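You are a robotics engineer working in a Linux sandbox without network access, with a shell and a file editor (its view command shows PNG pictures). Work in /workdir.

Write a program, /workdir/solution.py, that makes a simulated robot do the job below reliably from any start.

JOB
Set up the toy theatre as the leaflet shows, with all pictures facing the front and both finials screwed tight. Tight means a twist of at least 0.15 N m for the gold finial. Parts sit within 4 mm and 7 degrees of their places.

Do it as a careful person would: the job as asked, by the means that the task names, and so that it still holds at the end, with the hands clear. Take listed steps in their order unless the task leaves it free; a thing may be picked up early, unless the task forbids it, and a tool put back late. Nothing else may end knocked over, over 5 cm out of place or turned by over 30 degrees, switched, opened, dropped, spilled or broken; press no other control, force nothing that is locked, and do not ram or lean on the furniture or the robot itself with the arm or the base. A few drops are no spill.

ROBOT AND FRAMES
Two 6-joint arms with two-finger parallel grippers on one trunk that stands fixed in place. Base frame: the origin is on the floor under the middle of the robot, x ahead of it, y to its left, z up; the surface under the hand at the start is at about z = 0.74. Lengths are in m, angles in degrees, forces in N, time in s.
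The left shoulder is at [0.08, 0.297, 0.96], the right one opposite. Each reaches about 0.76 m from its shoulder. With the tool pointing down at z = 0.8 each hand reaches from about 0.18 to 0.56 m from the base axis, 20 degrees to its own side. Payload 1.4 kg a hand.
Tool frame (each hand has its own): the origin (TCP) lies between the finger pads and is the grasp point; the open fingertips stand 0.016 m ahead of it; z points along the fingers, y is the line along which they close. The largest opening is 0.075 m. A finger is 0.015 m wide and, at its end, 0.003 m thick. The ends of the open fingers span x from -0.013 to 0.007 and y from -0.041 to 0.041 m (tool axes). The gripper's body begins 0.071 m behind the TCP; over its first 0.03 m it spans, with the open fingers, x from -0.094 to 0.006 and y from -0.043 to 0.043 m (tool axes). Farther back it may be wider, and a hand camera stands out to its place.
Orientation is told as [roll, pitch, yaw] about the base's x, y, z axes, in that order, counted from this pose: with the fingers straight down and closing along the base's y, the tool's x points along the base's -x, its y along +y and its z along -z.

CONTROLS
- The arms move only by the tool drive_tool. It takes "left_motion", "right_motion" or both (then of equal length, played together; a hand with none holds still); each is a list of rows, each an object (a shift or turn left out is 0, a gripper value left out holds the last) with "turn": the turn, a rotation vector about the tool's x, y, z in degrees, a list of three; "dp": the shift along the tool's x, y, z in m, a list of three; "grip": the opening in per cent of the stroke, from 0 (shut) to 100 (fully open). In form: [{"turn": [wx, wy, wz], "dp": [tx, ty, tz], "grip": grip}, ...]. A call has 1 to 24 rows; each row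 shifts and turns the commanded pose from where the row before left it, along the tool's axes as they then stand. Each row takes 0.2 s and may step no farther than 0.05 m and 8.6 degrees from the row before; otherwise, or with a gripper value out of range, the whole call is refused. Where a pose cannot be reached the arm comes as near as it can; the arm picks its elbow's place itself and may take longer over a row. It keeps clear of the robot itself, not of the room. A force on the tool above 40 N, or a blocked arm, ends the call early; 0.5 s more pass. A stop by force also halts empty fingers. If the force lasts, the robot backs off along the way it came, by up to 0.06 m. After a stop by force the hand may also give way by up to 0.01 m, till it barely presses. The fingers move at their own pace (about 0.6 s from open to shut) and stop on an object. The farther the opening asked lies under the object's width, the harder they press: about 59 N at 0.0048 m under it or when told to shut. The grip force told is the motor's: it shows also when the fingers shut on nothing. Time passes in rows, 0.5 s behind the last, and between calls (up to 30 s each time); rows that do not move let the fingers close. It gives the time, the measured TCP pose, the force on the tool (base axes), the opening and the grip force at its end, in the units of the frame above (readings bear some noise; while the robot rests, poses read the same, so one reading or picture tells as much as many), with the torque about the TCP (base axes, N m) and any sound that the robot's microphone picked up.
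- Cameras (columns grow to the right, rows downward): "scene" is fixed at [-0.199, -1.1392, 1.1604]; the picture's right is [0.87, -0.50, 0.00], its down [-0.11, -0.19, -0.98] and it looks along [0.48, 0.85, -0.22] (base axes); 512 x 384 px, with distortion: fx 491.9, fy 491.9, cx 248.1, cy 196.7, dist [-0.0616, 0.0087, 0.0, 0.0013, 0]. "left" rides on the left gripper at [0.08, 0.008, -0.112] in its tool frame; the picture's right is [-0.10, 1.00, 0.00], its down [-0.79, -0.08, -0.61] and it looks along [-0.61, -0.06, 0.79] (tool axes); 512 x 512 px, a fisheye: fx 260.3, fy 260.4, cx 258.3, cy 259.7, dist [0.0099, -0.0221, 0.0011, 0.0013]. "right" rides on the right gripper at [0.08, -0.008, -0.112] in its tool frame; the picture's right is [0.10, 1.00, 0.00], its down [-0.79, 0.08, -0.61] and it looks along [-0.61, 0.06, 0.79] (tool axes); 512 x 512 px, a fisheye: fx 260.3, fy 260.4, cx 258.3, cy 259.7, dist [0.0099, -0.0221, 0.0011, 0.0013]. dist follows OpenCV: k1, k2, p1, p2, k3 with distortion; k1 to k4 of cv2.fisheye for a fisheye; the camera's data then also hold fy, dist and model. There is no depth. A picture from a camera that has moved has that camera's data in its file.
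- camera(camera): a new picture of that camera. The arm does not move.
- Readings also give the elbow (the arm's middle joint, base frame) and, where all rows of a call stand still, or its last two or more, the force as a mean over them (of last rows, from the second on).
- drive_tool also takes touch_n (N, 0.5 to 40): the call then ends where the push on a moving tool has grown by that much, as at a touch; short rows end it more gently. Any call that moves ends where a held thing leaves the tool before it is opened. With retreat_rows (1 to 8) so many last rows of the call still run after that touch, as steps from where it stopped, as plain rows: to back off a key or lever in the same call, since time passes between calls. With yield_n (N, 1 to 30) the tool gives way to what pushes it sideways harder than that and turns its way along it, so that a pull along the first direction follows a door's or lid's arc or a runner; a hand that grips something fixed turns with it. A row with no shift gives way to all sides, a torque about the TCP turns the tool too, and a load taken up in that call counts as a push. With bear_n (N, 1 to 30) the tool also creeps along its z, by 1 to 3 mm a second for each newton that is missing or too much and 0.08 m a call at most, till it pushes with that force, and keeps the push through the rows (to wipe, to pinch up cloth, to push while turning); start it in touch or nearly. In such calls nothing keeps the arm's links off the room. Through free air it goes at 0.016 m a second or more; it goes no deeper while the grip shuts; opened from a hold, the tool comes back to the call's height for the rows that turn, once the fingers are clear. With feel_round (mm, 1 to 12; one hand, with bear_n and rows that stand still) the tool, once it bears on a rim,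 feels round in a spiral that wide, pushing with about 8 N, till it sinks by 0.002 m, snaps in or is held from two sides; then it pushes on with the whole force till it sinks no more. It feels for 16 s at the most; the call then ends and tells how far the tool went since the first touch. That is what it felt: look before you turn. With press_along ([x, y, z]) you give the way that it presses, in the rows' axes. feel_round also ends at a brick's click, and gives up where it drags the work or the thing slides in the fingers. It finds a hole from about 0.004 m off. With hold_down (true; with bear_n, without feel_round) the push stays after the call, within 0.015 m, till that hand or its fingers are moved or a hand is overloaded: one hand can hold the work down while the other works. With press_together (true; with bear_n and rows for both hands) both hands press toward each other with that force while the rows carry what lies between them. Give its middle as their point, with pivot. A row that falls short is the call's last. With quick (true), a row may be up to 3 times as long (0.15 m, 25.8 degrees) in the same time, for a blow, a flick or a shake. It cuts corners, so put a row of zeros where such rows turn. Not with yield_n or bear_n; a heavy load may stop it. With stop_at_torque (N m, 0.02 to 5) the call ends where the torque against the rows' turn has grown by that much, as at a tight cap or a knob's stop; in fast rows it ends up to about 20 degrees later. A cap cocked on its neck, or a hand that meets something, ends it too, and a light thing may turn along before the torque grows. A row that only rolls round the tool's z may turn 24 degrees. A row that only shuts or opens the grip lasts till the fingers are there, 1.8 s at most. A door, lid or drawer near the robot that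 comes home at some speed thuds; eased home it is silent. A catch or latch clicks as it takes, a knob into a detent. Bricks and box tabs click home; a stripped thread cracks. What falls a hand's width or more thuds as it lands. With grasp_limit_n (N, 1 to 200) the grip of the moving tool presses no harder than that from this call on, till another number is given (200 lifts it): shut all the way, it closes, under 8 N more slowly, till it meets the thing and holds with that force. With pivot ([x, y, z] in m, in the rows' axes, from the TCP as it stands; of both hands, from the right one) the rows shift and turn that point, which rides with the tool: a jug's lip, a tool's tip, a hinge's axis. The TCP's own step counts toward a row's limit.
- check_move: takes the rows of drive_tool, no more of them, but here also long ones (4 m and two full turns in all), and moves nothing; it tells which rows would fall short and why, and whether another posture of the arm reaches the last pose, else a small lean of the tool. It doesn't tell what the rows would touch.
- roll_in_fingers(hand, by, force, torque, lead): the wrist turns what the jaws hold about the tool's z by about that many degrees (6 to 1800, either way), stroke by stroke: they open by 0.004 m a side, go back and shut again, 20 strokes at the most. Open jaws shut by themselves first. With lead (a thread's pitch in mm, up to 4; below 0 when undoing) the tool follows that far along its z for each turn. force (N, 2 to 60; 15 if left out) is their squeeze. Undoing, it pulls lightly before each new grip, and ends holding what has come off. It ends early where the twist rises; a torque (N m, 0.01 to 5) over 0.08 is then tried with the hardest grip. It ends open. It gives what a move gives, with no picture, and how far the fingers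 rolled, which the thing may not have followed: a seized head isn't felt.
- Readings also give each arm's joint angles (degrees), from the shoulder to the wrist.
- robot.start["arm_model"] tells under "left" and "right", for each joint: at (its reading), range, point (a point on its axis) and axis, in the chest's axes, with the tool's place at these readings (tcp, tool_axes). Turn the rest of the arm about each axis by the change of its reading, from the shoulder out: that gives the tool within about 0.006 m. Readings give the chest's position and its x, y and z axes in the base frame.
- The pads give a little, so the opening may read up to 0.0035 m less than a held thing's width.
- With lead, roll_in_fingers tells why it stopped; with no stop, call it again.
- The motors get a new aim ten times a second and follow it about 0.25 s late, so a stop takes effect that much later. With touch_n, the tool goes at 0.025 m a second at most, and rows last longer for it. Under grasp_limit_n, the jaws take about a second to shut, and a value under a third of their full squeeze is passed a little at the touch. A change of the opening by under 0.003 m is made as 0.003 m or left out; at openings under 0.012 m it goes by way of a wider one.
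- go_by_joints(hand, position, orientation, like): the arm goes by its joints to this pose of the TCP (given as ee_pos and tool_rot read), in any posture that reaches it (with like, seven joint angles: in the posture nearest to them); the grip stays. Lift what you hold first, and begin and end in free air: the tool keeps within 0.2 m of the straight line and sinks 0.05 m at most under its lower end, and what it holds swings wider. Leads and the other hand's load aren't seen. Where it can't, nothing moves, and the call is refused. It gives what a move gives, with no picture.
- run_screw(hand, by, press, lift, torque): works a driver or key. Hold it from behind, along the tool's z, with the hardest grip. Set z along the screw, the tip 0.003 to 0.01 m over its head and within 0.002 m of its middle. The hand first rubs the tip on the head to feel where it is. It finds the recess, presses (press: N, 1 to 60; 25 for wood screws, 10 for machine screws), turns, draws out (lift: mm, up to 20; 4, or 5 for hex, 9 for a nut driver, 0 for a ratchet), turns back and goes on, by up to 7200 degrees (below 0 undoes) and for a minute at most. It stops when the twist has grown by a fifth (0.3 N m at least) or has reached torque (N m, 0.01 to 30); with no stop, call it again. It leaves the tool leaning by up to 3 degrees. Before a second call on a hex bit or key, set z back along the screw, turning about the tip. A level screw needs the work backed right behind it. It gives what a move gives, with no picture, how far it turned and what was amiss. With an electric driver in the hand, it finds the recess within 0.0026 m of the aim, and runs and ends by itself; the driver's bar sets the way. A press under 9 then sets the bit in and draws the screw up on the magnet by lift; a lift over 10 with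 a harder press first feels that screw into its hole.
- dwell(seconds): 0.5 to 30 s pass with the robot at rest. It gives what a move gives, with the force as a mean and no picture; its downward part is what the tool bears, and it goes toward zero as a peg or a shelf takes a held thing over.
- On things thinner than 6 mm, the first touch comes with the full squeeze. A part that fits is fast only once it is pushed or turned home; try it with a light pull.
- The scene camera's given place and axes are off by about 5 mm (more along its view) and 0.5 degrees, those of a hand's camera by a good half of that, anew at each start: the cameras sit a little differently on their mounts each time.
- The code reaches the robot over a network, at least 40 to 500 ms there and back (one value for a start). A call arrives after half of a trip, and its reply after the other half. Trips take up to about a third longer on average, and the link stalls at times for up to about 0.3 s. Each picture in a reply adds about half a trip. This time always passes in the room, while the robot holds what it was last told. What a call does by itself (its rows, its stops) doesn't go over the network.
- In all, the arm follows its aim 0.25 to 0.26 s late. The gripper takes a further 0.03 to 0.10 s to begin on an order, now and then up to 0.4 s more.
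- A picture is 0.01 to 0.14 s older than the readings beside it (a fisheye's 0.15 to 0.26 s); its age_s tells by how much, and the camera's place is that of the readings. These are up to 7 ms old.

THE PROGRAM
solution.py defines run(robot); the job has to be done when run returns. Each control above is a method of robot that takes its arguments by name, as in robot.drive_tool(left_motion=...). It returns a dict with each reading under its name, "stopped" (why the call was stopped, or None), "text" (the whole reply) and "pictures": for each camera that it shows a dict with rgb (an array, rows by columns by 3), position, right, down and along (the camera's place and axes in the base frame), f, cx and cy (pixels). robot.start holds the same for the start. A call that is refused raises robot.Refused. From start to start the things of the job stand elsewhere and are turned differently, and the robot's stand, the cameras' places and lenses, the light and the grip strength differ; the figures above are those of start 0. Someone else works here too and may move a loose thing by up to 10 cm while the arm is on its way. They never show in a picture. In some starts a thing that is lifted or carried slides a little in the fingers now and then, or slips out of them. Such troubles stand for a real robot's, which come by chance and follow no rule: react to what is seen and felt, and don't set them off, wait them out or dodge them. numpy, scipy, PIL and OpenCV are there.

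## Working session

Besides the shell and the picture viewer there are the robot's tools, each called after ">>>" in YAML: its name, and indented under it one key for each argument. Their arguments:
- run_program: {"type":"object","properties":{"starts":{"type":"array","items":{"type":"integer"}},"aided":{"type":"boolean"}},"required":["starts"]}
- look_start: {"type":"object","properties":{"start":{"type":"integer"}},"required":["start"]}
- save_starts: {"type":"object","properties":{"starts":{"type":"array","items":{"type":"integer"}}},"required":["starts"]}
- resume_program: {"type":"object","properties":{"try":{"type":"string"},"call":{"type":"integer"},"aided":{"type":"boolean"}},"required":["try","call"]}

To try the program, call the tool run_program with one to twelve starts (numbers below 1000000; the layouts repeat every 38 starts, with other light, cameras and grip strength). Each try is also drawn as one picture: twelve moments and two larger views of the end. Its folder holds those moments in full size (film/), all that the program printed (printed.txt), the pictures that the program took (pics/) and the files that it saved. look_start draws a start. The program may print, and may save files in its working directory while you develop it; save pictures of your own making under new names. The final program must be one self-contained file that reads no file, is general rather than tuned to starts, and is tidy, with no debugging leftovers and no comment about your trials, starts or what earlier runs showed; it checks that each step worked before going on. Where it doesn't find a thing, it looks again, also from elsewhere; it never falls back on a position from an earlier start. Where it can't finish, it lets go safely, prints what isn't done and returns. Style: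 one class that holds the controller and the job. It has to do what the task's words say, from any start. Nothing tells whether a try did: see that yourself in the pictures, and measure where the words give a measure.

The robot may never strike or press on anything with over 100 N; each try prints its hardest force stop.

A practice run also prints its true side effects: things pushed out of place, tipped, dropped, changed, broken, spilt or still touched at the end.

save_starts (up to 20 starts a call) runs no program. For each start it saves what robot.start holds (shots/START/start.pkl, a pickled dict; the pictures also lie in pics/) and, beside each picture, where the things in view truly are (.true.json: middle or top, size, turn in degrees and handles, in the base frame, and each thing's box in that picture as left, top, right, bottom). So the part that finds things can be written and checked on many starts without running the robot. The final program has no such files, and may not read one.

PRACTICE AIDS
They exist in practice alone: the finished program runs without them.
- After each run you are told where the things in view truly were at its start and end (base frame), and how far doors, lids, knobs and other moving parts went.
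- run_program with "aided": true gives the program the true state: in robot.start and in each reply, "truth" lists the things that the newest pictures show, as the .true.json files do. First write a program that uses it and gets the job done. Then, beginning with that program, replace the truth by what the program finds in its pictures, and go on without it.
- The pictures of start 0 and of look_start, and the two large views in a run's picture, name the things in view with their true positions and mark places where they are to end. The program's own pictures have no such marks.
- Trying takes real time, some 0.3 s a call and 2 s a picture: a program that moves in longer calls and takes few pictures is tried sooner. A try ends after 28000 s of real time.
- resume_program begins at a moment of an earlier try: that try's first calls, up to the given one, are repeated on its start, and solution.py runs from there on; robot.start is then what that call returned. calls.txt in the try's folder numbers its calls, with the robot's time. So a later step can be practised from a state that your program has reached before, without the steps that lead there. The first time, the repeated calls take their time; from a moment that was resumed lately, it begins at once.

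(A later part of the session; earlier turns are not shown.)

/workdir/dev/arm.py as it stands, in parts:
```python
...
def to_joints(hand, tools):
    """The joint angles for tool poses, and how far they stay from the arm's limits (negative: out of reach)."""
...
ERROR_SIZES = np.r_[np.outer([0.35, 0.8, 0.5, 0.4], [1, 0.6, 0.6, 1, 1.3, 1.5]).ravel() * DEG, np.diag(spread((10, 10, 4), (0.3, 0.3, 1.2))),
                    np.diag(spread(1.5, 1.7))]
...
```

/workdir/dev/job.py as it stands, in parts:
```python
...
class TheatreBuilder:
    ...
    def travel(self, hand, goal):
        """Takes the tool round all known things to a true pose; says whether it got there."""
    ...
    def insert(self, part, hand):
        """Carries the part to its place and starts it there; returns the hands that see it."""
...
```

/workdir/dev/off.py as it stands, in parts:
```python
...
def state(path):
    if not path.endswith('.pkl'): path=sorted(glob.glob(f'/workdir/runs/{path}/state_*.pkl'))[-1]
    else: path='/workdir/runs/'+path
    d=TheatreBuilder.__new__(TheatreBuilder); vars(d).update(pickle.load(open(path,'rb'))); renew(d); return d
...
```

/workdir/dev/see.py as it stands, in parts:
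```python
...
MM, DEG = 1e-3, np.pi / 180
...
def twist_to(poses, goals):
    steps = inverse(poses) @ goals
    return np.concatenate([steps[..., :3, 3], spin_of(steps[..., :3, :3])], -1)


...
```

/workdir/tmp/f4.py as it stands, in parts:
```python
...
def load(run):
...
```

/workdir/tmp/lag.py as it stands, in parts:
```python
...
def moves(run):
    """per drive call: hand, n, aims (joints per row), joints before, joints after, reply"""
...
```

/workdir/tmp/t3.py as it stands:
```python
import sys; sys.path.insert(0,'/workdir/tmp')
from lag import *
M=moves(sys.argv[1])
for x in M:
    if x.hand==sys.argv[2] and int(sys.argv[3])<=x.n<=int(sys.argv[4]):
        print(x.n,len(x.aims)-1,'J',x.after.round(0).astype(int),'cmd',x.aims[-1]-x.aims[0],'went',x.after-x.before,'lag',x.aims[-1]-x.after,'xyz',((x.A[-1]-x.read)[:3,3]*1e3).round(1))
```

```bash
cd /workdir && sed -n 33,138p runs/031_start50/log.txt | grep -v 'align ok' | sed 's/-> None //; s/  */ /g; s/\[ /[/g' | cut -c1-200 | tail -52; python tmp/t3.py 031_start50 left 40 96 | cut -c1-220
```

```text
 seen 0.88 col 0.51 miss [3. -2.5 18.6 3.3 -2.5 18.9] tilt [-0.2 -0.5 0.2]
 #28 < move left [464.7 -10. 794. ] 0.002 5.0s F[0.8 -0.8 1.2] w3.2 err[2.8 -2.9 3.8 -0.5 -0.3 -0.1]
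 seen 0.86 col 0.47 miss [2.9 -4. 10.3 2.5 -3.9 11. ] tilt [-0.5 -0.2 -0.3]
 #31 < move left [464.7 -9.7 804.1] 0.004 6.0s F[0.2 0.4 -0.3] w3.2 err[-0.6 -0.8 -0.6 0.2 0.2 -0. ]
 #32 < move left [463.8 -8.7 793.6] 0.002 4.7s F[1.2 -0.6 0.7] w3.2 err[3.9 -2.9 4.9 -0.6 -0.8 0.1]
 seen 0.86 col 0.48 miss [2.7 -2.5 10.3 2.7 -2.5 10.9] tilt [-0.4 -0.7 -0. ]
 #35 < move left [464.6 -9.7 804.2] 0.004 5.0s F[-0.6 0.3 -0.6] w3.2 err[1.7 -1.3 2.6 -0.4 -0.4 -0.1]
 #36 < move left [462.8 -7.9 793.7] 0.002 6.3s F[-0.9 0.8 0.8] w3.2 err[2.4 -1.5 3.2 -0.5 -0.4 -0.1]
 seen 0.85 col 0.46 miss [0.7 -0.1 9.3 0.6 -0.1 10. ] tilt [-0.5 -0.3 -0. ]
 #39 < move left [464.4 -9.9 804.1] 0.004 5.3s F[-1.9 1.4 0.2] w3.2 err[1.5 -1.6 1.3 -0.3 -0.5 -0.1]
 #40 < move left [463. -7.9 793.6] 0.002 4.1s F[0.4 -0.3 1.7] w3.2 err[3.4 -2.7 4. -0.4 -0.5 0. ]
 seen 0.88 col 0.47 miss [2.6 -0.5 10.3 2.5 -0.5 10.7] tilt [-0.2 -0.7 -0. ]
 #43 < move left [464.6 -9.6 804. ] 0.004 5.8s F[-1.2 0.8 0.2] w3.2 err[3.4 -2. 6.8 -0.6 -0.4 0.1]
 seen 0.85 col 0.49 miss [3.6 -2.2 22.7 3.9 -2.2 23.3] tilt [-0.4 -0.7 0.2]
 #46 < move left [461.4 -8.2 793.5] 0.002 4.5s F[-2.1 1.5 -0.2] w3.2 err[2.8 -3.4 4.6 -0.6 -0.4 -0.1]
 seen 0.85 col 0.47 miss [0.3 -1.3 10.7 0.1 -1.3 11.7] tilt [-0.7 -0.1 -0.1]
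 #49 < move left [464.6 -10. 803.9] 0.004 3.3s F[-1.4 2.1 -0.2] w3.2 err[3. -3.3 5.1 -0.7 -0.6 0.1]
 #50 < move left [463. -8.6 793.4] 0.002 5.2s F[0.4 -0.6 1.2] w3.2 err[3.9 -2.7 4.3 -0.5 -0.8 -0.1]
 seen 0.88 col 0.46 miss [3. -1.3 10.1 3. -1.3 10.7] tilt [-0.4 -0.8 -0. ]
 #53 < move left [464.4 -10.1 804.1] 0.004 5.5s F[-0.1 0.6 -1.8] w3.2 err[1.6 -1.7 1.2 -0.4 -0.4 -0.1]
 #54 < move left [461.3 -7. 793.6] 0.002 3.4s F[0.7 -1.1 -0.7] w3.2 err[3.9 -2.5 4.5 -0.3 -0.4 0. ]
 seen 0.87 col 0.47 miss [0.6 0. 10.5 0.5 0. 10.7] tilt [-0.1 -0.4 -0.1]
 #57 < move left [464.3 -10.1 803.9] 0.004 3.7s F[-0.6 0.9 -0.5] w3.2 err[0.7 -1.5 2.3 -0.4 -0.3 0.1]
 #58 < move left [461. -9.1 793.4] 0.002 5.8s F[2.1 -2.4 1.7] w3.2 err[3.9 -2.3 4.1 -0.4 -0.8 -0.1]
 seen 0.87 col 0.47 miss [1.5 -0.7 10.3 1.7 -0.7 10.8] tilt [-0.4 -1. 0.1]
 #61 < move left [464.4 -10.1 803.9] 0.004 5.5s F[-4.1 2.4 -0.9] w3.2 err[2.4 -3. 2.1 -0.5 -0.3 -0.1]
 seen 0.87 col 0.48 miss [2.8 -3.3 18.8 2.6 -3.3 19. ] tilt [-0.2 -0.5 -0.2]
 #64 < move left [462.4 -8.1 793.6] 0.002 4.2s F[1.6 -0.9 -0.4] w3.2 err[3.2 -3.5 4.7 -0.5 -0.5 -0.1]
 seen 0.86 col 0.48 miss [1.2 -2.4 10.2 0.8 -2.4 11. ] tilt [-0.6 -0.3 -0.3]
 #67 < move left [464.4 -10. 804. ] 0.004 3.7s F[-2.3 1. -0.2] w3.2 err[2.4 -1.7 2.9 -0.4 -0.5 0.1]
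 #68 < move left [460.7 -7.2 793.5] 0.002 3.6s F[2.9 -1.8 -0.4] w3.2 err[3.1 -2.7 4.1 -0.5 -0.5 0. ]
 seen 0.86 col 0.48 miss [-0.8 -0.2 9.5 -0.8 -0.2 10.1] tilt [-0.4 -0.3 0. ]
 #71 < move left [464.4 -10.1 803.9] 0.004 2.8s F[-2.4 1. -0.6] w3.2 err[2.9 -1.9 4.1 -0.4 -0.6 0. ]
 #72 < move left [462.9 -9.4 793.4] 0.002 4.3s F[1.6 -0.8 0.5] w3.2 err[3.4 -2.7 3.8 -0.3 -0.4 -0. ]
 seen 0.89 col 0.49 miss [2.6 -1.6 10.4 2.6 -1.6 10.7] tilt [-0.2 -0.6 -0. ]
 #75 < move left [464.5 -10.3 804. ] 0.004 6.2s F[-0.4 1.1 -1. ] w3.2 err[1.8 -2.5 3.8 -0.3 -0.3 -0.2]
 #76 < move left [462.3 -6.9 793.5] 0.002 4.8s F[1.3 -0.9 -0.3] w3.2 err[3. -2.9 3.7 -0.5 -0.5 -0. ]
 seen 0.85 col 0.47 miss [0.5 -0.2 9.3 0.5 -0.2 9.9] tilt [-0.4 -0.3 -0. ]
 #79 < move left [464.4 -10.4 804. ] 0.004 4.1s F[-0.4 0.2 -1.5] w3.2 err[3.3 -2.1 4.5 -0.5 -0.6 -0. ]
 seen 0.84 col 0.49 miss [3.8 -2.4 21. 3.9 -2.4 21.7] tilt [-0.5 -1. 0. ]
 #82 < move left [460.7 -8.9 793.6] 0.002 5.5s F[1.7 -1. 1. ] w3.2 err[4.3 -3.2 4.2 -0.5 -0.9 -0.1]
 seen 0.88 col 0.47 miss [1.9 -1.3 10.3 1.8 -1.3 11.1] tilt [-0.5 -0.8 -0. ]
 #85 < move left [464.5 -10.2 804. ] 0.004 4.6s F[-1.4 1.5 -0.1] w3.2 err[2.1 -2.5 2.7 -0.3 -0.3 0.1]
 #86 < move left [463.6 -8.6 793.5] 0.002 4.7s F[5.1 -4.3 0.8] w3.2 err[2. -3.4 4.4 -0.5 -0.5 -0.1]
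 seen 0.87 col 0.47 miss [1.6 -1.2 10.4 1.6 -1.2 10.9] tilt [-0.4 -0.5 0. ]
 #89 < move left [464.5 -10.3 803.9] 0.004 5.7s F[-0.4 -0.1 -0.7] w3.2 err[1.5 -0.4 2. -0.3 -0.1 -0. ]
 #90 < move left [461.4 -6.7 793.4] 0.002 4.3s F[0.7 -0.3 -0.6] w3.2 err[3. -3.4 3.5 -0.4 -0.4 -0.1]
 seen 0.86 col 0.48 miss [-0.2 -0.2 9.4 -0.5 -0.2 9.9] tilt [-0.4 -0.1 -0.2]
 #93 < move left [464.6 -10.4 804. ] 0.004 4.3s F[1.1 -0.3 -0.6] w3.2 err[3.7 -3.3 7.5 -0.8 -0.8 0.1]
 #94 < move left [462.3 -9.8 793.5] 0.002 6.1s F[3.3 -1.7 1. ] w3.2 err[3.4 -2.6 4.3 -0.3 -0.8 0.1]
 seen 0.88 col 0.47 miss [2.6 -1.4 10.4 2.7 -1.4 10.8] tilt [-0.2 -1.1 0.1]
#96 !! peck: the flower bank doesn't go in
40 8 J [-36  58  58  51 -15 -53] cmd [ 0.26  0.03  2.9  -3.   -0.42 -0.18] went [ 0.13  0.38  1.09 -1.53 -0.09 -0.01] lag [ 0.12  0.28  0.72 -0.7  -0.2   0.1 ] xyz [-1.1  1.3 -5.5]
43 7 J [-36  58  56  54 -15 -53] cmd [-0.09 -0.91 -2.91  3.02 -0.27  0.24] went [ 0.08 -0.27 -2.52  2.74 -0.33  0.14] lag [-0.05 -0.36  0.33 -0.42 -0.14  0.2 ] xyz [ 0.2 -1.3  1.7]
46 8 J [-36  58  59  51 -15 -53] cmd [-0.16 -0.29  3.38 -3.1  -0.24 -0.37] went [-0.15 -0.12  3.06 -2.86 -0.31 -0.16] lag [-0.06 -0.52  0.65 -0.67 -0.07 -0.01] xyz [ 0.3 -1.1  1.7]
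49 3 J [-37  58  56  53 -15 -53] cmd [-0.13  0.83 -3.19  2.88  0.86  0.4 ] went [-0.12  0.01 -2.45  2.03  0.43  0.31] lag [-0.07  0.3  -0.08  0.18  0.37  0.08] xyz [-0.7  1.1 -2.3]
50 9 J [-36  58  59  51 -15 -53] cmd [ 0.1   0.36  2.74 -2.93  0.02 -0.51] went [ 0.06  0.16  2.32 -2.46  0.22 -0.26] lag [-0.03  0.5   0.34 -0.29  0.17 -0.17] xyz [-1.3  1.3 -5.8]
53 6 J [-37  58  57  53 -15 -53] cmd [-0.02 -0.7  -2.71  2.96 -0.62  0.23] went [-0.03 -0.22 -1.38  1.92 -0.23 -0.05] lag [-0.02  0.01 -1.    0.75 -0.22  0.12] xyz [ 0.9 -1.7  4.4]
54 7 J [-36  58  59  51 -15 -53] cmd [ 0.12 -0.86  3.98 -3.53  0.23  0.14] went [ 0.11 -0.06  1.8  -1.7   0.1   0.07] lag [-0.01 -0.79  1.18 -1.08 -0.08  0.19] xyz [ 0.1 -0.6  1.7]
57 4 J [-36  57  58  53 -15 -53] cmd [ 0.07  0.81 -3.83  3.39 -0.35  0.12] went [ 0.01 -0.24 -1.53  1.7  -0.32  0.21] lag [ 0.05  0.25 -1.12  0.62 -0.11  0.11] xyz [ 1.9 -1.3  2.9]
58 10 J [-37  57  60  50 -15 -53] cmd [-0.26  0.2   3.39 -3.29  0.56  0.05] went [-0.12  0.02  2.05 -2.45  0.4  -0.07] lag [-0.09  0.43  0.22 -0.23  0.05  0.23] xyz [-1.7  0.3 -4.7]
61 5 J [-36  58  56  54 -15 -53] cmd [ 0.19  0.52 -3.74  3.61 -0.66 -0.62] went [ 0.05  0.85 -3.61  3.29 -0.51 -0.19] lag [ 0.04  0.1   0.09  0.09 -0.1  -0.21] xyz [-0.6  0.7 -1.3]
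64 4 J [-36  58  59  51 -15 -53] cmd [ 0.29 -1.06  3.27 -3.23 -0.33 -0.04] went [ 0.15 -0.38  2.56 -2.41 -0.21 -0.08] lag [ 0.18 -0.58  0.79 -0.73 -0.21 -0.17] xyz [1.2 0.5 1.6]
67 5 J [-36  58  57  53 -15 -53] cmd [ 0.   -0.06 -2.89  2.91  0.73  0.56] went [ 0.08 -0.23 -1.63  1.85  0.27  0.21] lag [ 0.1  -0.41 -0.46  0.33  0.25  0.18] xyz [2.4 0.2 5.6]
68 8 J [-36  57  60  50 -15 -53] cmd [-0.1  -0.65  4.21 -3.65  0.02 -0.2 ] went [-0.06 -0.61  3.37 -2.89 -0.03 -0.  ] lag [ 0.05 -0.45  0.39 -0.43  0.3  -0.02] xyz [1.6 0.5 2.2]
71 3 J [-36  57  57  53 -15 -53] cmd [ 0.    1.25 -3.72  3.2   0.14 -0.12] went [-0.01  0.21 -2.92  2.46  0.3  -0.02] lag [ 0.07  0.59 -0.41  0.31  0.14 -0.11] xyz [ 0.1  1.3 -3.3]
72 8 J [-36  58  58  51 -15 -53] cmd [-0.11  0.26  2.5  -2.84 -0.3   0.08] went [-0.08  0.73  1.12 -1.64 -0.02  0.02] lag [ 0.03  0.11  0.97 -0.89 -0.13 -0.06] xyz [-1.4  0.9 -5.2]
75 7 J [-36  58  57  53 -15 -53] cmd [ 0.07 -0.98 -2.71  3.   -0.34 -0.03] went [-0.04 -0.34 -1.71  2.25 -0.27 -0.11] lag [ 0.15 -0.52 -0.03 -0.14 -0.2   0.03] xyz [ 2.1 -0.7  4.8]
76 8 J [-36  57  60  50 -15 -53] cmd [ 0.2  -0.4   3.73 -3.39  0.2  -0.15] went [ 0.19 -0.37  3.18 -3.02  0.02 -0.03] lag [ 0.15 -0.55  0.52 -0.51 -0.02 -0.09] xyz [1.7 0.5 2.6]
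79 5 J [-36  57  57  52 -15 -53] cmd [-0.17  0.11 -3.23  2.99  0.33  0.22] went [-0.01 -0.08 -2.54  2.33  0.08 -0.01] lag [-0.01 -0.37 -0.17  0.14  0.23  0.14] xyz [ 1.2 -0.3  3.9]
82 10 J [-36  57  60  50 -15 -53] cmd [-0.18  0.3   3.02 -2.79 -0.67  0.2 ] went [-0.14  0.11  2.31 -2.35 -0.05  0.02] lag [-0.05 -0.18  0.54 -0.29 -0.39  0.32] xyz [-2.1 -0.6 -0.8]
85 3 J [-36  58  57  53 -15 -53] cmd [ 0.03  0.93 -3.59  3.31  0.08 -0.03] went [-0.04  0.49 -3.    2.96 -0.07  0.2 ] lag [ 0.02  0.26 -0.06  0.06 -0.24  0.09] xyz [-0.9 -0.  -1.9]
86 7 J [-36  58  59  51 -15 -53] cmd [ 0.23 -0.03  2.6  -2.87  0.08 -0.59] went [-0.   -0.08  2.21 -2.31 -0.   -0.14] lag [ 0.25  0.3   0.33 -0.5  -0.16 -0.36] xyz [ 1.   1.7 -3.9]
89 6 J [-36  58  57  53 -15 -53] cmd [-0.13 -0.76 -2.59  2.84 -0.06  0.07] went [ 0.13 -0.15 -1.66  2.21 -0.17 -0.14] lag [-0.01 -0.32 -0.6   0.13 -0.06 -0.15] xyz [ 2.6 -2.2  5.6]
90 8 J [-36  57  60  50 -15 -53] cmd [-0.02 -0.75  4.22 -3.65  0.39 -0.01] went [-0.08 -0.25  2.62 -2.65  0.07 -0.04] lag [ 0.05 -0.82  1.   -0.87  0.26 -0.12] xyz [1.4 0.6 2.7]
93 5 J [-36  57  57  52 -15 -53] cmd [-0.12  0.34 -3.62  3.08  0.3   0.57] went [-0.04 -0.47 -2.42  1.97  0.17  0.29] lag [-0.03 -0.01 -0.19  0.24  0.39  0.16] xyz [0.4 0.7 0.8]
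94 12 J [-37  57  60  50 -15 -53] cmd [-0.21  1.01  2.74 -2.97  0.04  0.04] went [-0.2   0.38  2.43 -2.56  0.45  0.11] lag [-0.03  0.62  0.12 -0.17 -0.02  0.09] xyz [-1.6  0.7 -5.8]
```

```bash
cd /workdir && sed -n 33,138p runs/031_start50/log.txt | sed 's/-> None //; s/  */ /g; s/\[ /[/g' | cut -c1-260 | head -48; cat > tmp/t4.py <<'E'
import sys,pickle; sys.path.insert(0,'/workdir/dev')
from off import *
np.set_printoptions(precision=2,suppress=True,linewidth=200)
d=state(sys.argv[1])
for h in d.hands:
    print(h.name, h.joints/DEG); print((h.errors/ERROR_SIZES).reshape(6,6)); 
    print('tool-read', twist_to(h.read,h.tool.pose)*np.r_[[1e3]*3,[1/DEG]*3], 'lag', (to_joints(h,h.aim)[0]-h.joints)/DEG)
E
cat dev/off.py | head -20
```

```text
== checkpoint 8 flower bank t=20.4
#8 > install flower bank
 #8 plan flower bank 1.7 l4 1s
 #8 > take flower bank thing
 #9 < set_opening left 0.018 20.1s F[-0.1 0.7 0.3] w18.0
 #10 < travel left [382. 248.7 818.4] -> True 2.1s F[0.8 -0.7 0.6] w18.0 err[1.9 0.7 0.2 0. -0.7 -0.1]
 #11 align ok 0.2s [(773, 0.82)] {'stage': (213, 0.99), 'flower bank': (160, 0.67)} l[-1.5 1.5 1.1 1.1 -0.1 0. ] st[0.2 0.3 0. 0. 0. -0. ] pt[0.1 0. 0. -0. -0.5 0.1]
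 seen 0.87 col 0.61
 #12 < move left [381.6 245.6 798.7] 1.6s F[0.1 0.4 0.6] w18.0 err[0. 1.3 -1.6 0.3 0.1 0.2]
 #13 align ok 0.2s [(658, 0.79)] {'stage': (158, 0.98), 'flower bank': (144, 0.54)} l[1.1 0.4 -0.1 -0. -0.1 -0.3] pt[-0.5 -0.1 0.1 -0. 1. -0. ]
 seen 0.83 col 0.61
 #14 < move left [381.8 242.5 779. ] 1.5s F[-0.3 0.4 0.1] w18.0 err[-1.4 0.2 -1.5 0. 0.2 0.1]
 #15 align ok 0.2s [(586, 0.75)] {'stage': (126, 0.94), 'flower bank': (172, 0.6)} l[0.2 0.1 0. 0.1 0.1 0. ] pt[0.3 0.1 0.1 -0.1 -0.6 -0. ]
 seen 0.86 col 0.54
 #16 < move left [381.8 242.6 779.1] 1.2s F[1.9 1.1 0.1] w18.0 err[-0.3 -0.9 0.6 0. -0.2 -0. ]
 #17 < set_opening left 0 2.5s F[1.5 0.2 -1. ] w3.2
 #17 < take 32.7s 
 #18 < move left [381.8 241.5 810.4] 5.0s F[-0.9 -0.3 -1. ] w3.2 err[-0.5 0.5 -0.2 0.1 0.1 0. ]
 #18 > insert flower bank left
 #18 > park right
 #19 < travel right [270. -360. 970.] -> True 6.4s F[2.7 -0.2 1.7] w0.0 err[3.2 -0.1 1.3 -0.4 -0.1 0.1]
 #19 < park -> True 6.4s 
 #20 < travel left [465. -9.7 828.2] -> True 7.1s F[-2.9 2.4 -1. ] w3.2 err[0.3 1.7 0.4 -0.3 -0.4 -0.2]
 #21 align ok 0.2s [(861, 0.98)] {'stage': (573, 1.0), 'flower bank': (96, 0.88)} l[1.8 0.2 0.4 0. 0.2 -0. ] pt[-0.2 0.1 0. 0.1 -0. 0.3]
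 seen 0.83 col 0.69 miss [0.3 3.4 39.6 0.6 3.4 39.6] tilt [0. -0.4 0.2]
 #21 > stand_by flower bank left array
 #21 > aim right array 0.19 0.6109 [[0.5 0.1 0.9]] [[array,array]]
 #22 < travel right [351.9 20.6 854.4] -> True 9.5s F[1.8 -0.2 1.7] w0.0 err[2.8 0.4 5.2 0.2 0. -0.5]
 #22 < aim -> True 10.6s 
 #22 < stand_by -> [left,right] 10.6s 
 #24 align ok 0.4s [(857, 0.96), (993, 0.89)] {'stage': (963, 0.99), 'flower bank': (326, 0.82)} l[0.3 -0.4 0. -0.1 0. -0. ] r[2.6 1.1 -8.1 -0.4 0.4 -0.2] st[-0.5 -0.3 0. 0. 0. -0. ] pt[0.1 0.2 1.1 -0. 0.1 -0. ]
 seen 0.84 col 0.52 miss [0.4 3.3 40.5 0.6 3.3 40.6] tilt [-0.1 -0.4 0.2]
 #24 > peck flower bank left [left,right]
 #25 < move left [464.5 -10.3 804. ] 0.004 5.2s F[0.8 -1. 0.6] w3.2 err[2.7 -2.9 2.5 -0.5 -0.4 0.1]
 #27 align ok 0.3s [(782, 0.93), (1030, 0.85)] {'stage': (896, 0.98), 'flower bank': (335, 0.73)} l[0.9 0.4 -0.1 -0. 0.1 -0.1] r[0. 0. -0.1 -0. 0.1 0. ] st[0.3 0.3 0. 0. 0. 0. ] pt[0.1 0. -0.4 0.2 -0. 0.1]
 seen 0.88 col 0.51 miss [3. -2.5 18.6 3.3 -2.5 18.9] tilt [-0.2 -0.5 0.2]
 #28 < move left [464.7 -10. 794. ] 0.002 5.0s F[0.8 -0.8 1.2] w3.2 err[2.8 -2.9 3.8 -0.5 -0.3 -0.1]
 #30 align ok 0.2s [(761, 0.95), (1012, 0.85)] {'stage': (878, 0.99), 'flower bank': (332, 0.73)} l[-0.6 -0.4 -0. 0. -0. 0. ] r[-0. 0.1 0. -0. 0. 0. ] pt[-0. -0.1 0.4 -0. 0.1 -0.1]
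 seen 0.86 col 0.47 miss [2.9 -4. 10.3 2.5 -3.9 11. ] tilt [-0.5 -0.2 -0.3]
 #31 < move left [464.7 -9.7 804.1] 0.004 6.0s F[0.2 0.4 -0.3] w3.2 err[-0.6 -0.8 -0.6 0.2 0.2 -0. ]
 #32 < move left [463.8 -8.7 793.6] 0.002 4.7s F[1.2 -0.6 0.7] w3.2 err[3.9 -2.9 4.9 -0.6 -0.8 0.1]
 #34 align ok 0.3s [(763, 0.95), (1012, 0.86)] {'stage': (894, 0.98), 'flower bank': (321, 0.76)} l[-0.3 -0.9 0.7 0. 0.1 0.1] r[-0. 0. -0. 0. 0. -0.] pt[-0. 0. 0. 0.1 0.1 -0. ]
 seen 0.86 col 0.48 miss [2.7 -2.5 10.3 2.7 -2.5 10.9] tilt [-0.4 -0.7 -0. ]
 #35 < move left [464.6 -9.7 804.2] 0.004 5.0s F[-0.6 0.3 -0.6] w3.2 err[1.7 -1.3 2.6 -0.4 -0.4 -0.1]
 #36 < move left [462.8 -7.9 793.7] 0.002 6.3s F[-0.9 0.8 0.8] w3.2 err[2.4 -1.5 3.2 -0.5 -0.4 -0.1]
 #38 align ok 0.3s [(751, 0.94), (1002, 0.88)] {'stage': (876, 0.99), 'flower bank': (330, 0.78)} l[-0.3 -0.3 -0.1 -0.1 0. 0. ] r[0. -0. -0. -0. 0. -0.] pt[-0.1 0. 0. -0.1 0.2 0. ]
 seen 0.85 col 0.46 miss [0.7 -0.1 9.3 0.6 -0.1 10. ] tilt [-0.5 -0.3 -0. ]
 #39 < move left [464.4 -9.9 804.1] 0.004 5.3s F[-1.9 1.4 0.2] w3.2 err[1.5 -1.6 1.3 -0.3 -0.5 -0.1]
import sys,pickle,glob,time; sys.path.insert(0,'/workdir/dev')
from job import *
import job
np.set_printoptions(precision=1,suppress=True,linewidth=200)
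def state(path):
    if not path.endswith('.pkl'): path=sorted(glob.glob(f'/workdir/runs/{path}/state_*.pkl'))[-1]
    else: path='/workdir/runs/'+path
    d=TheatreBuilder.__new__(TheatreBuilder); vars(d).update(pickle.load(open(path,'rb'))); renew(d); return d
def put(h,T,opening=None):
    h.joints=joints_for(h,T)[0]; h.tool.pose=true_tool(h,h.joints); h.read=h.aim=to_links(h,h.joints).tool
    if opening is not None:
        h.opening=opening
        for f,s in zip(h.fingers,(1,-1)): f.pose=pose(s*opening/2*Y)
def hold(d,p,H):
    p.parent,p.pose=H.hand.tool,inverse(H.pose); H.hand.held=p; H.hand.width=H.width; put(H.hand,H.hand.tool.pose,H.width)
def fake_travel(d):
    def travel(h,g):
        ok=d.route(h,g) is not None
        if ok: put(h,g)
        else: print('   no route')
```

```bash
cd /workdir && cat > tmp/t4.py <<'E'
import sys,pickle,glob; sys.path.insert(0,'/workdir/dev'); sys.path.insert(0,'/workdir/tmp')
from lag import *
K=np.r_[[1e3]*3,[1/DEG]*3]
for run in sys.argv[1:]:
    M=moves(run)
    for f in sorted(glob.glob(f'/workdir/runs/{run}/state_*.pkl'),key=lambda f:int(f.split('_')[-1][:-4])):
        n=int(f.split('_')[-1][:-4])
        import __main__
        __main__.Thing=Thing
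        s=pickle.load(open(f,'rb')); out=f'{run} {n}'
        for h in s['hands']:
            m=[x for x in M if x.hand==h.name and x.n<=n]
            if m: out+=f' | {h.name[0]} prog-tracked {(twist_to(m[-1].A[-1],h.aim)*K).round(1)} trk-read {(twist_to(h.read,m[-1].A[-1])*K).round(1)}'
        print(out)
E
sed -n 20,40p dev/off.py; python tmp/t4.py 031_start50 2>&1 | cut -c1-230 | head -24
```

```text
        else: print('   no route')
        return ok
    d.travel=travel
def renew(d):
    fresh = make_parts(); d.P = {p.name: p for p in d.parts}; d.parts = [d.P[f.name] for f in fresh]
    for f, p in zip(fresh, d.parts):
        for k, v in vars(f).items():
            if k not in ('parent', 'pose', 'done') or not hasattr(p, k): setattr(p, k, [d.P[x.name] for x in v] if k == 'posts' else v)
        p.grips = make_grips(p)
    if d.table.parent is not None:
        d.table.parent, d.table.pose = None, d.board.pose
        for p in d.parts: p.done = p.parent is d.stage
        for h in d.hands: h.squeeze = h.twist = 0
031_start50 8 | l prog-tracked [0. 0. 0. 0. 0. 0.] trk-read [-0.2  0.4  2.   0.2 -0.2  0.5] | r prog-tracked [ 0.  0. -0. -0.  0. -0.] trk-read [ 0.4  0.5  2.2  0.1 -0.3  0. ]
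031_start50 96 | l prog-tracked [ 3.3 -3.3  2.5  0.6  0.4 -0.2] trk-read [ 2.5 -1.8  5.2  0.5  0.3 -0.2] | r prog-tracked [ 0.3  0.3 -0.1 -0.1  0.1 -0. ] trk-read [ 1.   2.8  1.  -0.  -0.2 -0.2]
031_start50 159 | l prog-tracked [ 3.  -3.   2.4  0.6  0.4 -0.2] trk-read [-1.4  0.5 -1.9 -0.1 -0.4  0.2] | r prog-tracked [ 0.2  0.3  0.  -0.1  0.  -0. ] trk-read [ 0.8  0.   2.7  0.1  0.  -0.3]
031_start50 172 | l prog-tracked [ 2.2  1.6  2.5 -0.5  0.6  0. ] trk-read [ 0.4  0.1  0.1 -0.1  0.1 -0. ] | r prog-tracked [ 0.1  0.1  0.1 -0.1  0.1 -0. ] trk-read [-0.   0.   1.7 -0.2  0.1 -0.2]
031_start50 225 | l prog-tracked [ 3.2 -2.3  1.9  0.5  0.4 -0.3] trk-read [-4.3  1.4 -4.7 -0.7 -0.5  0.3] | r prog-tracked [ 0.1 -0.3  0.   0.1  0.   0. ] trk-read [-1.7  1.2 -1.6 -0.3 -0.3 -0.1]
031_start50 278 | l prog-tracked [ 4.  -2.2  1.5  0.4  0.4 -0.5] trk-read [-5.3  1.8 -5.5 -0.5 -0.6  0.6] | r prog-tracked [ 0.2 -0.3  0.   0.1  0.  -0. ] trk-read [-3.6  0.9 -1.7 -0.2 -0.5  0.2]
031_start50 369 | l prog-tracked [-2.8  2.6  2.4 -0.6 -0.4 -0.2] trk-read [ 0.4  0.4  2.2  0.1 -0.2 -0.1] | r prog-tracked [ 0.2 -0.4  0.1  0.1  0.  -0.1] trk-read [-1.3  2.2  0.4 -0.1 -0.4  0.3]
031_start50 459 | l prog-tracked [-3.1  3.4  3.  -0.7 -0.5 -0.2] trk-read [ 1.5  0.1 -1.6  0.5 -0.   0.3] | r prog-tracked [ 0.1 -0.4  0.2  0.1  0.  -0.1] trk-read [ 0.1  0.1  1.3 -0.2 -0.2 -0.3]
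031_start50 552 | l prog-tracked [-3.2  3.5  3.  -0.7 -0.5 -0.2] trk-read [-1.9  1.4  4.4 -0.5  0.1 -0. ] | r prog-tracked [ 0.1 -0.9  0.1  0.1 -0.  -0.1] trk-read [-0.9  0.7 -1.2 -0.4 -0.2  0.3]
031_start50 650 | l prog-tracked [-2.8  2.9  3.2 -0.7 -0.5 -0.2] trk-read [-1.  -2.4 -3.1  0.7  0.5  0.2] | r prog-tracked [-0.1  0.8  0.3 -0.1 -0.   0. ] trk-read [-1.1 -2.7 -1.8  0.4 -0.3 -0.5]
031_start50 739 | l prog-tracked [ 2.7 -4.2 -0.5  0.7  0.5 -0.3] trk-read [ 1.3 -0.4  1.5  0.2 -0.   0.3] | r prog-tracked [-6.1 -6.8  8.1  1.4 -0.4  0.8] trk-read [ 1.4  1.9 -3.  -0.5  0.4 -0.4]
031_start50 791 | l prog-tracked [ 1.7 -4.8  0.   0.7  0.3 -0.4] trk-read [ 1.1 -1.3  1.2  0.2 -0.2  0.2] | r prog-tracked [ 4.4  1.5 -5.9 -0.9  0.4 -0.5] trk-read [ 2.3  0.1 -3.7  0.   0.3 -0.2]
031_start50 880 | l prog-tracked [ 4.5 -4.   2.4  0.6  0.5 -0.4] trk-read [-3.8  0.3 -2.1 -0.4 -0.4  0.3] | r prog-tracked [-6.9  0.1 -1.6  0.2 -0.5 -0.6] trk-read [ 1.6 -0.3  1.2 -0.2 -0.5 -0.3]
031_start50 947 | l prog-tracked [ 4.1 -3.4  2.7  0.6  0.5 -0.4] trk-read [ 2.5 -0.6  1.3  0.2 -0.3 -0.3] | r prog-tracked [-5.1 -3.7 -2.2  0.5 -0.3 -0.6] trk-read [-1.6 -2.3 -1.6  0.2 -0.5 -0.5]
031_start50 960 | l prog-tracked [ 1.1  1.6  1.8 -0.4  0.3 -0. ] trk-read [ 2.2 -0.7 -3.  -0.  -0.3  0.1] | r prog-tracked [-0.7 -2.6 -5.6  0.8 -0.  -0. ] trk-read [ 0.9 -1.6  2.  -0.1  0.1 -0.5]
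031_start50 1004 | l prog-tracked [ 1.6 -1.1 -0.1  0.3  0.4 -0.2] trk-read [ 1.4  2.2  2.1 -0.1  0.1 -0.4] | r prog-tracked [-4.3 -1.5 -3.4  0.5 -0.5 -0.3] trk-read [ 0.3 -0.9 -0.2  0.1 -0.2 -0. ]
031_start50 1050 | l prog-tracked [ 2.8 -1.   1.   0.2  0.4 -0.3] trk-read [-5.   1.5 -5.  -0.1 -0.6  0.6] | r prog-tracked [-3.9  0.7 -0.9 -0.  -0.3  0.1] trk-read [-1.9 -3.2 -0.6  0.4 -0.3 -0.3]
031_start50 1081 | l prog-tracked [ 1.5  1.2 -0.8 -0.4  0.3 -0.2] trk-read [-1.8 -1.5  0.8  0.2 -0.2  0. ] | r prog-tracked [ 1.1  1.3 -4.3 -0.3  0.2  0. ] trk-read [-2.4  1.6 -5.2 -0.5 -0.7  0.3]
031_start50 1137 | l prog-tracked [ 2.3 -0.8  1.5  0.3  0.4 -0.2] trk-read [-3.6  0.6 -5.7 -0.1 -0.7  0.4] | r prog-tracked [-0.7  0.7 -2.9  0.1 -0.   0.3] trk-read [ 0.4  1.2  0.3 -0.4 -0.2  0.1]
031_start50 1150 | l prog-tracked [ 1.8 -1.7  1.7  0.4  0.3 -0.1] trk-read [ 1.1  1.7  2.5  0.2 -0.2  0.1] | r prog-tracked [ 1.2  1.6 -2.3 -0.  -0.2  0.3] trk-read [ 2.7 -0.1  2.1  0.   0.1 -0.4]
031_start50 1264 | l prog-tracked [ 0.5  1.   0.1 -0.5  0.3 -0.1] trk-read [-0.6 -1.   0.2  0.4 -0.   0.2] | r prog-tracked [-0.8  1.2 -2.9  0.1 -0.2  0.2] trk-read [ 6.1  3.5  5.3 -0.9  0.4  0.6]
031_start50 1309 | l prog-tracked [ 0.6  0.9  0.4 -0.5  0.2  0.1] trk-read [-0.4 -1.7  1.6  0.3 -0.1 -0.2] | r prog-tracked [-1.   1.4 -2.8  0.1 -0.2  0.2] trk-read [-2.5 -0.  -3.3  0.4 -0.3 -0.4]
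031_start50 1408 | l prog-tracked [ 2.3  0.2  1.3  0.   0.7 -0.1] trk-read [-3.1 -0.8 -0.9 -0.  -0.4  0.2] | r prog-tracked [0. 0. 0. 0. 0. 0.] trk-read [ 2.8  1.5  4.9 -1.1  0.1 -0.1]
031_start50 1434 | l prog-tracked [ 2.8  2.6 -0.8 -0.8  0.9  0. ] trk-read [-1.3 -2.1 -1.4  0.1 -0.3 -0.2] | r prog-tracked [-0.1  0.1 -0.1 -0.  -0.   0. ] trk-read [-5.3  1.5 -5.5 -0.9 -0.8  0.4]
```

```bash
cd /workdir
python tmp/lag.py 031_start50 031_start67 031_start74 031_start75 019_start8 019_start23 019_start11; python tmp/t4.py 031_start75 031_start67 031_start74 2>&1 | cut -c1-200 | awk 'NR%4==0'
```

```text
031_start50 l n=337 | 0.17(0.06) -0.13(0.11) | 0.35(0.31) -0.33(0.27) | 0.39(0.49) -0.38(0.54) | 0.24(0.42) -0.42(0.40) | 0.07(0.18) -0.28(0.23) | 0.12(0.24) -0.11(0.17)
031_start50 r n=186 | 0.19(0.15) -0.13(0.08) | 0.40(0.28) -0.40(0.42) | 0.57(0.50) -0.29(0.53) | 0.26(0.44) -0.45(0.41) | 0.02(0.23) -0.18(0.23) | 0.12(0.23) -0.17(0.20)
031_start67 l n=74 | 0.16(0.19) -0.11(0.10) | 0.40(0.25) -0.48(0.29) | 0.27(0.44) -0.25(0.50) | 0.13(0.46) -0.53(0.51) | 0.15(0.47) -0.24(0.23) | 0.13(0.22) -0.25(0.22)
031_start67 r n=147 | 0.07(0.18) -0.05(0.14) | 0.37(0.26) -0.38(0.20) | 0.20(0.30) -0.36(0.25) | 0.24(0.27) -0.20(0.38) | -0.02(0.38) -0.10(0.50) | 0.13(0.15) -0.26(0.23)
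031_start74 l n=94 | 0.13(0.17) -0.14(0.10) | 0.22(0.29) -0.43(0.41) | 0.50(0.50) -0.11(0.46) | 0.05(0.32) -0.44(0.49) | 0.37(0.40) -0.09(0.32) | 0.24(0.33) -0.21(0.24)
031_start74 r n=45 | 0.19(0.04) -0.12(0.04) | 0.27(0.26) -0.19(0.28) | 0.55(0.63) -0.27(0.32) | 0.07(0.45) -0.25(0.80) | 0.29(0.09) -0.27(0.15) | 0.13(0.19) -0.39(0.51)
031_start75 l n=165 | 0.10(0.12) -0.17(0.15) | 0.32(0.23) -0.50(0.24) | 0.43(0.51) -0.28(0.57) | 0.20(0.39) -0.49(0.40) | 0.19(0.13) -0.17(0.10) | 0.00(0.12) -0.14(0.21)
031_start75 r n=263 | 0.10(0.08) -0.13(0.12) | 0.52(0.22) -0.31(0.28) | 0.18(0.43) -0.44(0.44) | 0.41(0.43) -0.33(0.29) | 0.19(0.15) -0.38(0.26) | 0.21(0.19) -0.63(0.21)
019_start8 l n=53 | 0.18(0.07) -0.17(0.08) | 0.32(0.17) -0.60(0.15) | 0.28(0.41) -0.10(0.23) | 0.12(0.28) -0.49(0.35) | 0.22(0.04) -0.24(0.15) | 0.12(0.12) -0.27(0.21)
019_start8 r n=30 | 0.11(0.08) -0.11(0.10) | 0.37(0.14) -0.45(0.18) | 0.22(0.20) -0.20(0.21) | 0.08(0.17) -0.36(0.45) | 0.07(0.05) -0.15(0.00) | 0.24(0.15) -0.23(0.19)
019_start23 l n=49 | 0.09(0.07) -0.18(0.07) | 0.40(0.14) -0.52(0.24) | 0.31(0.33) -0.19(0.25) | 0.14(0.27) -0.32(0.42) | 0.25(0.33) -0.40(0.23) | 0.29(0.11) -0.29(0.22)
019_start23 r n=27 | 0.18(0.07) -0.13(0.06) | 0.41(0.17) -0.54(0.03) | 0.18(0.31) -0.16(0.06) | 0.01(0.13) -0.31(0.33) | 0.34(0.08) -0.29(0.14) | 0.11(0.12) -0.26(0.17)
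019_start11 l n=69 | 0.27(0.09) -0.10(0.00) | 0.50(0.23) -0.49(0.19) | 0.25(0.41) -0.06(0.19) | -0.02(0.28) -0.42(0.52) | 0.26(0.11) -0.23(0.09) | 0.06(0.03) -0.10(0.15)
019_start11 r n=18 | 0.18(0.02) -0.13(0.13) | 0.22(0.27) -0.34(0.22) | 0.26(0.29) -0.13(0.27) | 0.03(0.20) -0.22(0.34) | 0.46(0.24) -0.33(0.16) | 0.00(0.20) -0.11(0.17)
031_start75 141 | l prog-tracked [ 1.5 -1.3  1.5  0.3  0.3 -0.1] trk-read [ 1.1  1.  -3.1 -0.3 -0.3  0.3] | r prog-tracked [ 0. -0. -0.  0.  0.  0.] trk-read [-0.6  0.7 -0.6 -0.  -0.4 -0.1]
031_start75 394 | l prog-tracked [ 1.6  2.1 -0.2 -0.3  0.2 -0.2] trk-read [ 1.7  0.8 -0.6  0.2  0.5 -0. ] | r prog-tracked [ 1.2  1.4  1.2 -0.3  0.2  0.1] trk-read [-2.1 -1.7 -1.7  0.4 -0.4 -0.3]
031_start75 589 | l prog-tracked [ 2.  -0.4  1.3  0.2  0.3 -0.2] trk-read [-0.7 -0.1 -3.7 -0.1 -0.4  0.1] | r prog-tracked [ 1.2 -1.   0.   0.3  0.3  0.1] trk-read [-1.4  2.2  1.3 -0.5 -0.1  0.3]
031_start75 862 | l prog-tracked [ 2.2  2.7  0.5 -0.3  0.5 -0.4] trk-read [ 0.1 -2.6 -0.9  0.3 -0.2 -0.2] | r prog-tracked [ 1.9  3.6  3.9 -0.8  0.6 -0.1] trk-read [ 0.3 -0.9 -1.1  0.5 -0.3  0.1]
031_start75 1201 | l prog-tracked [ 1.6 -3.5 -0.4  0.4  0.2 -0.5] trk-read [ 0.   0.3  2.4 -0.1 -0.6  0.4] | r prog-tracked [-0.6 -0.3 -0.5  0.1 -0.1 -0.1] trk-read [ 2.3  0.2 -2.7  0.1 -0.3  0.6]
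031_start67 9 | l prog-tracked [ 0.  0. -0. -0.  0.  0.] trk-read [-2.4 -1.6  2.5  0.2 -0.1  0.5] | r prog-tracked [-0.   0.7  0.8 -0.2 -0.1  0. ] trk-read [-0.3 -1.   2.3 -0.3 -0.3 -0.1]
031_start67 123 | l prog-tracked [-0.7  0.1  0.7  0.1 -0.1  0.1] trk-read [-0.8 -0.8  3.1 -0.1 -0.4  0.1] | r prog-tracked [ 0.   0.7  0.3 -0.1 -0.   0.1] trk-read [-1.8 -1.3 -3.1  0.5 -0.3 -0.1]
031_start67 242 | l prog-tracked [-1.6 -3.   2.4  0.5 -0.2  0. ] trk-read [-2.9 -1.   2.8  0.4  0.1  0.4] | r prog-tracked [ 1.   0.7  0.2 -0.1  0.1  0.1] trk-read [ 1.6 -1.5  0.7  0.3 -0.3 -0.4]
031_start67 410 | l prog-tracked [ 2.6  1.7 -0.3 -0.3  0.3 -0.3] trk-read [ 0.5 -0.9  1.6  0.4  0.2 -0.1] | r prog-tracked [ 0.6 -0.3 -0.2 -0.1 -0.   0.2] trk-read [-1.2  0.4 -3.6 -0.  -0.3 -0.1]
031_start67 704 | l prog-tracked [ 2.6  3.4  0.9 -0.3  0.5 -0.3] trk-read [ 1.5  2.2  1.1 -0.8  0.4  0.3] | r prog-tracked [-2.8 -1.6  1.   0.3 -0.6 -0. ] trk-read [-1.1  0.2  0.2  0.2 -0.1  0.2]
031_start74 8 | l prog-tracked [ 0. -0. -0. -0. -0.  0.] trk-read [-1.4  1.3  1.5  0.1 -0.3  0.6] | r prog-tracked [-0.  0. -0. -0. -0.  0.] trk-read [ 2.7  2.5  2.9 -0.5 -0.   0. ]
031_start74 166 | l prog-tracked [ 0.  0.  0. -0. -0.  0.] trk-read [-2.6  0.5 -4.4 -0.4 -0.4  0.4] | r prog-tracked [ 0.  0. -0.  0.  0. -0.] trk-read [-1.2 -2.1 -0.4 -0.1 -0.4 -0. ]
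031_start74 402 | l prog-tracked [-0.  0.  0.  0. -0.  0.] trk-read [-0.1 -0.4  1.8  0.3  0.1  0.1] | r prog-tracked [ 0.  0.  0.  0.  0. -0.] trk-read [-2.3 -0.  -4.   0.2 -0.8 -0.1]
031_start74 485 | l prog-tracked [ 0. -0.  0. -0.  0. -0.] trk-read [ 2.7  0.3  1.8  0.2  0.  -0.1] | r prog-tracked [-0.6  0.   0.1 -0.  -0.  -0.1] trk-read [-0.1 -0.3  1.5 -0.2 -0.3 -0. ]
```

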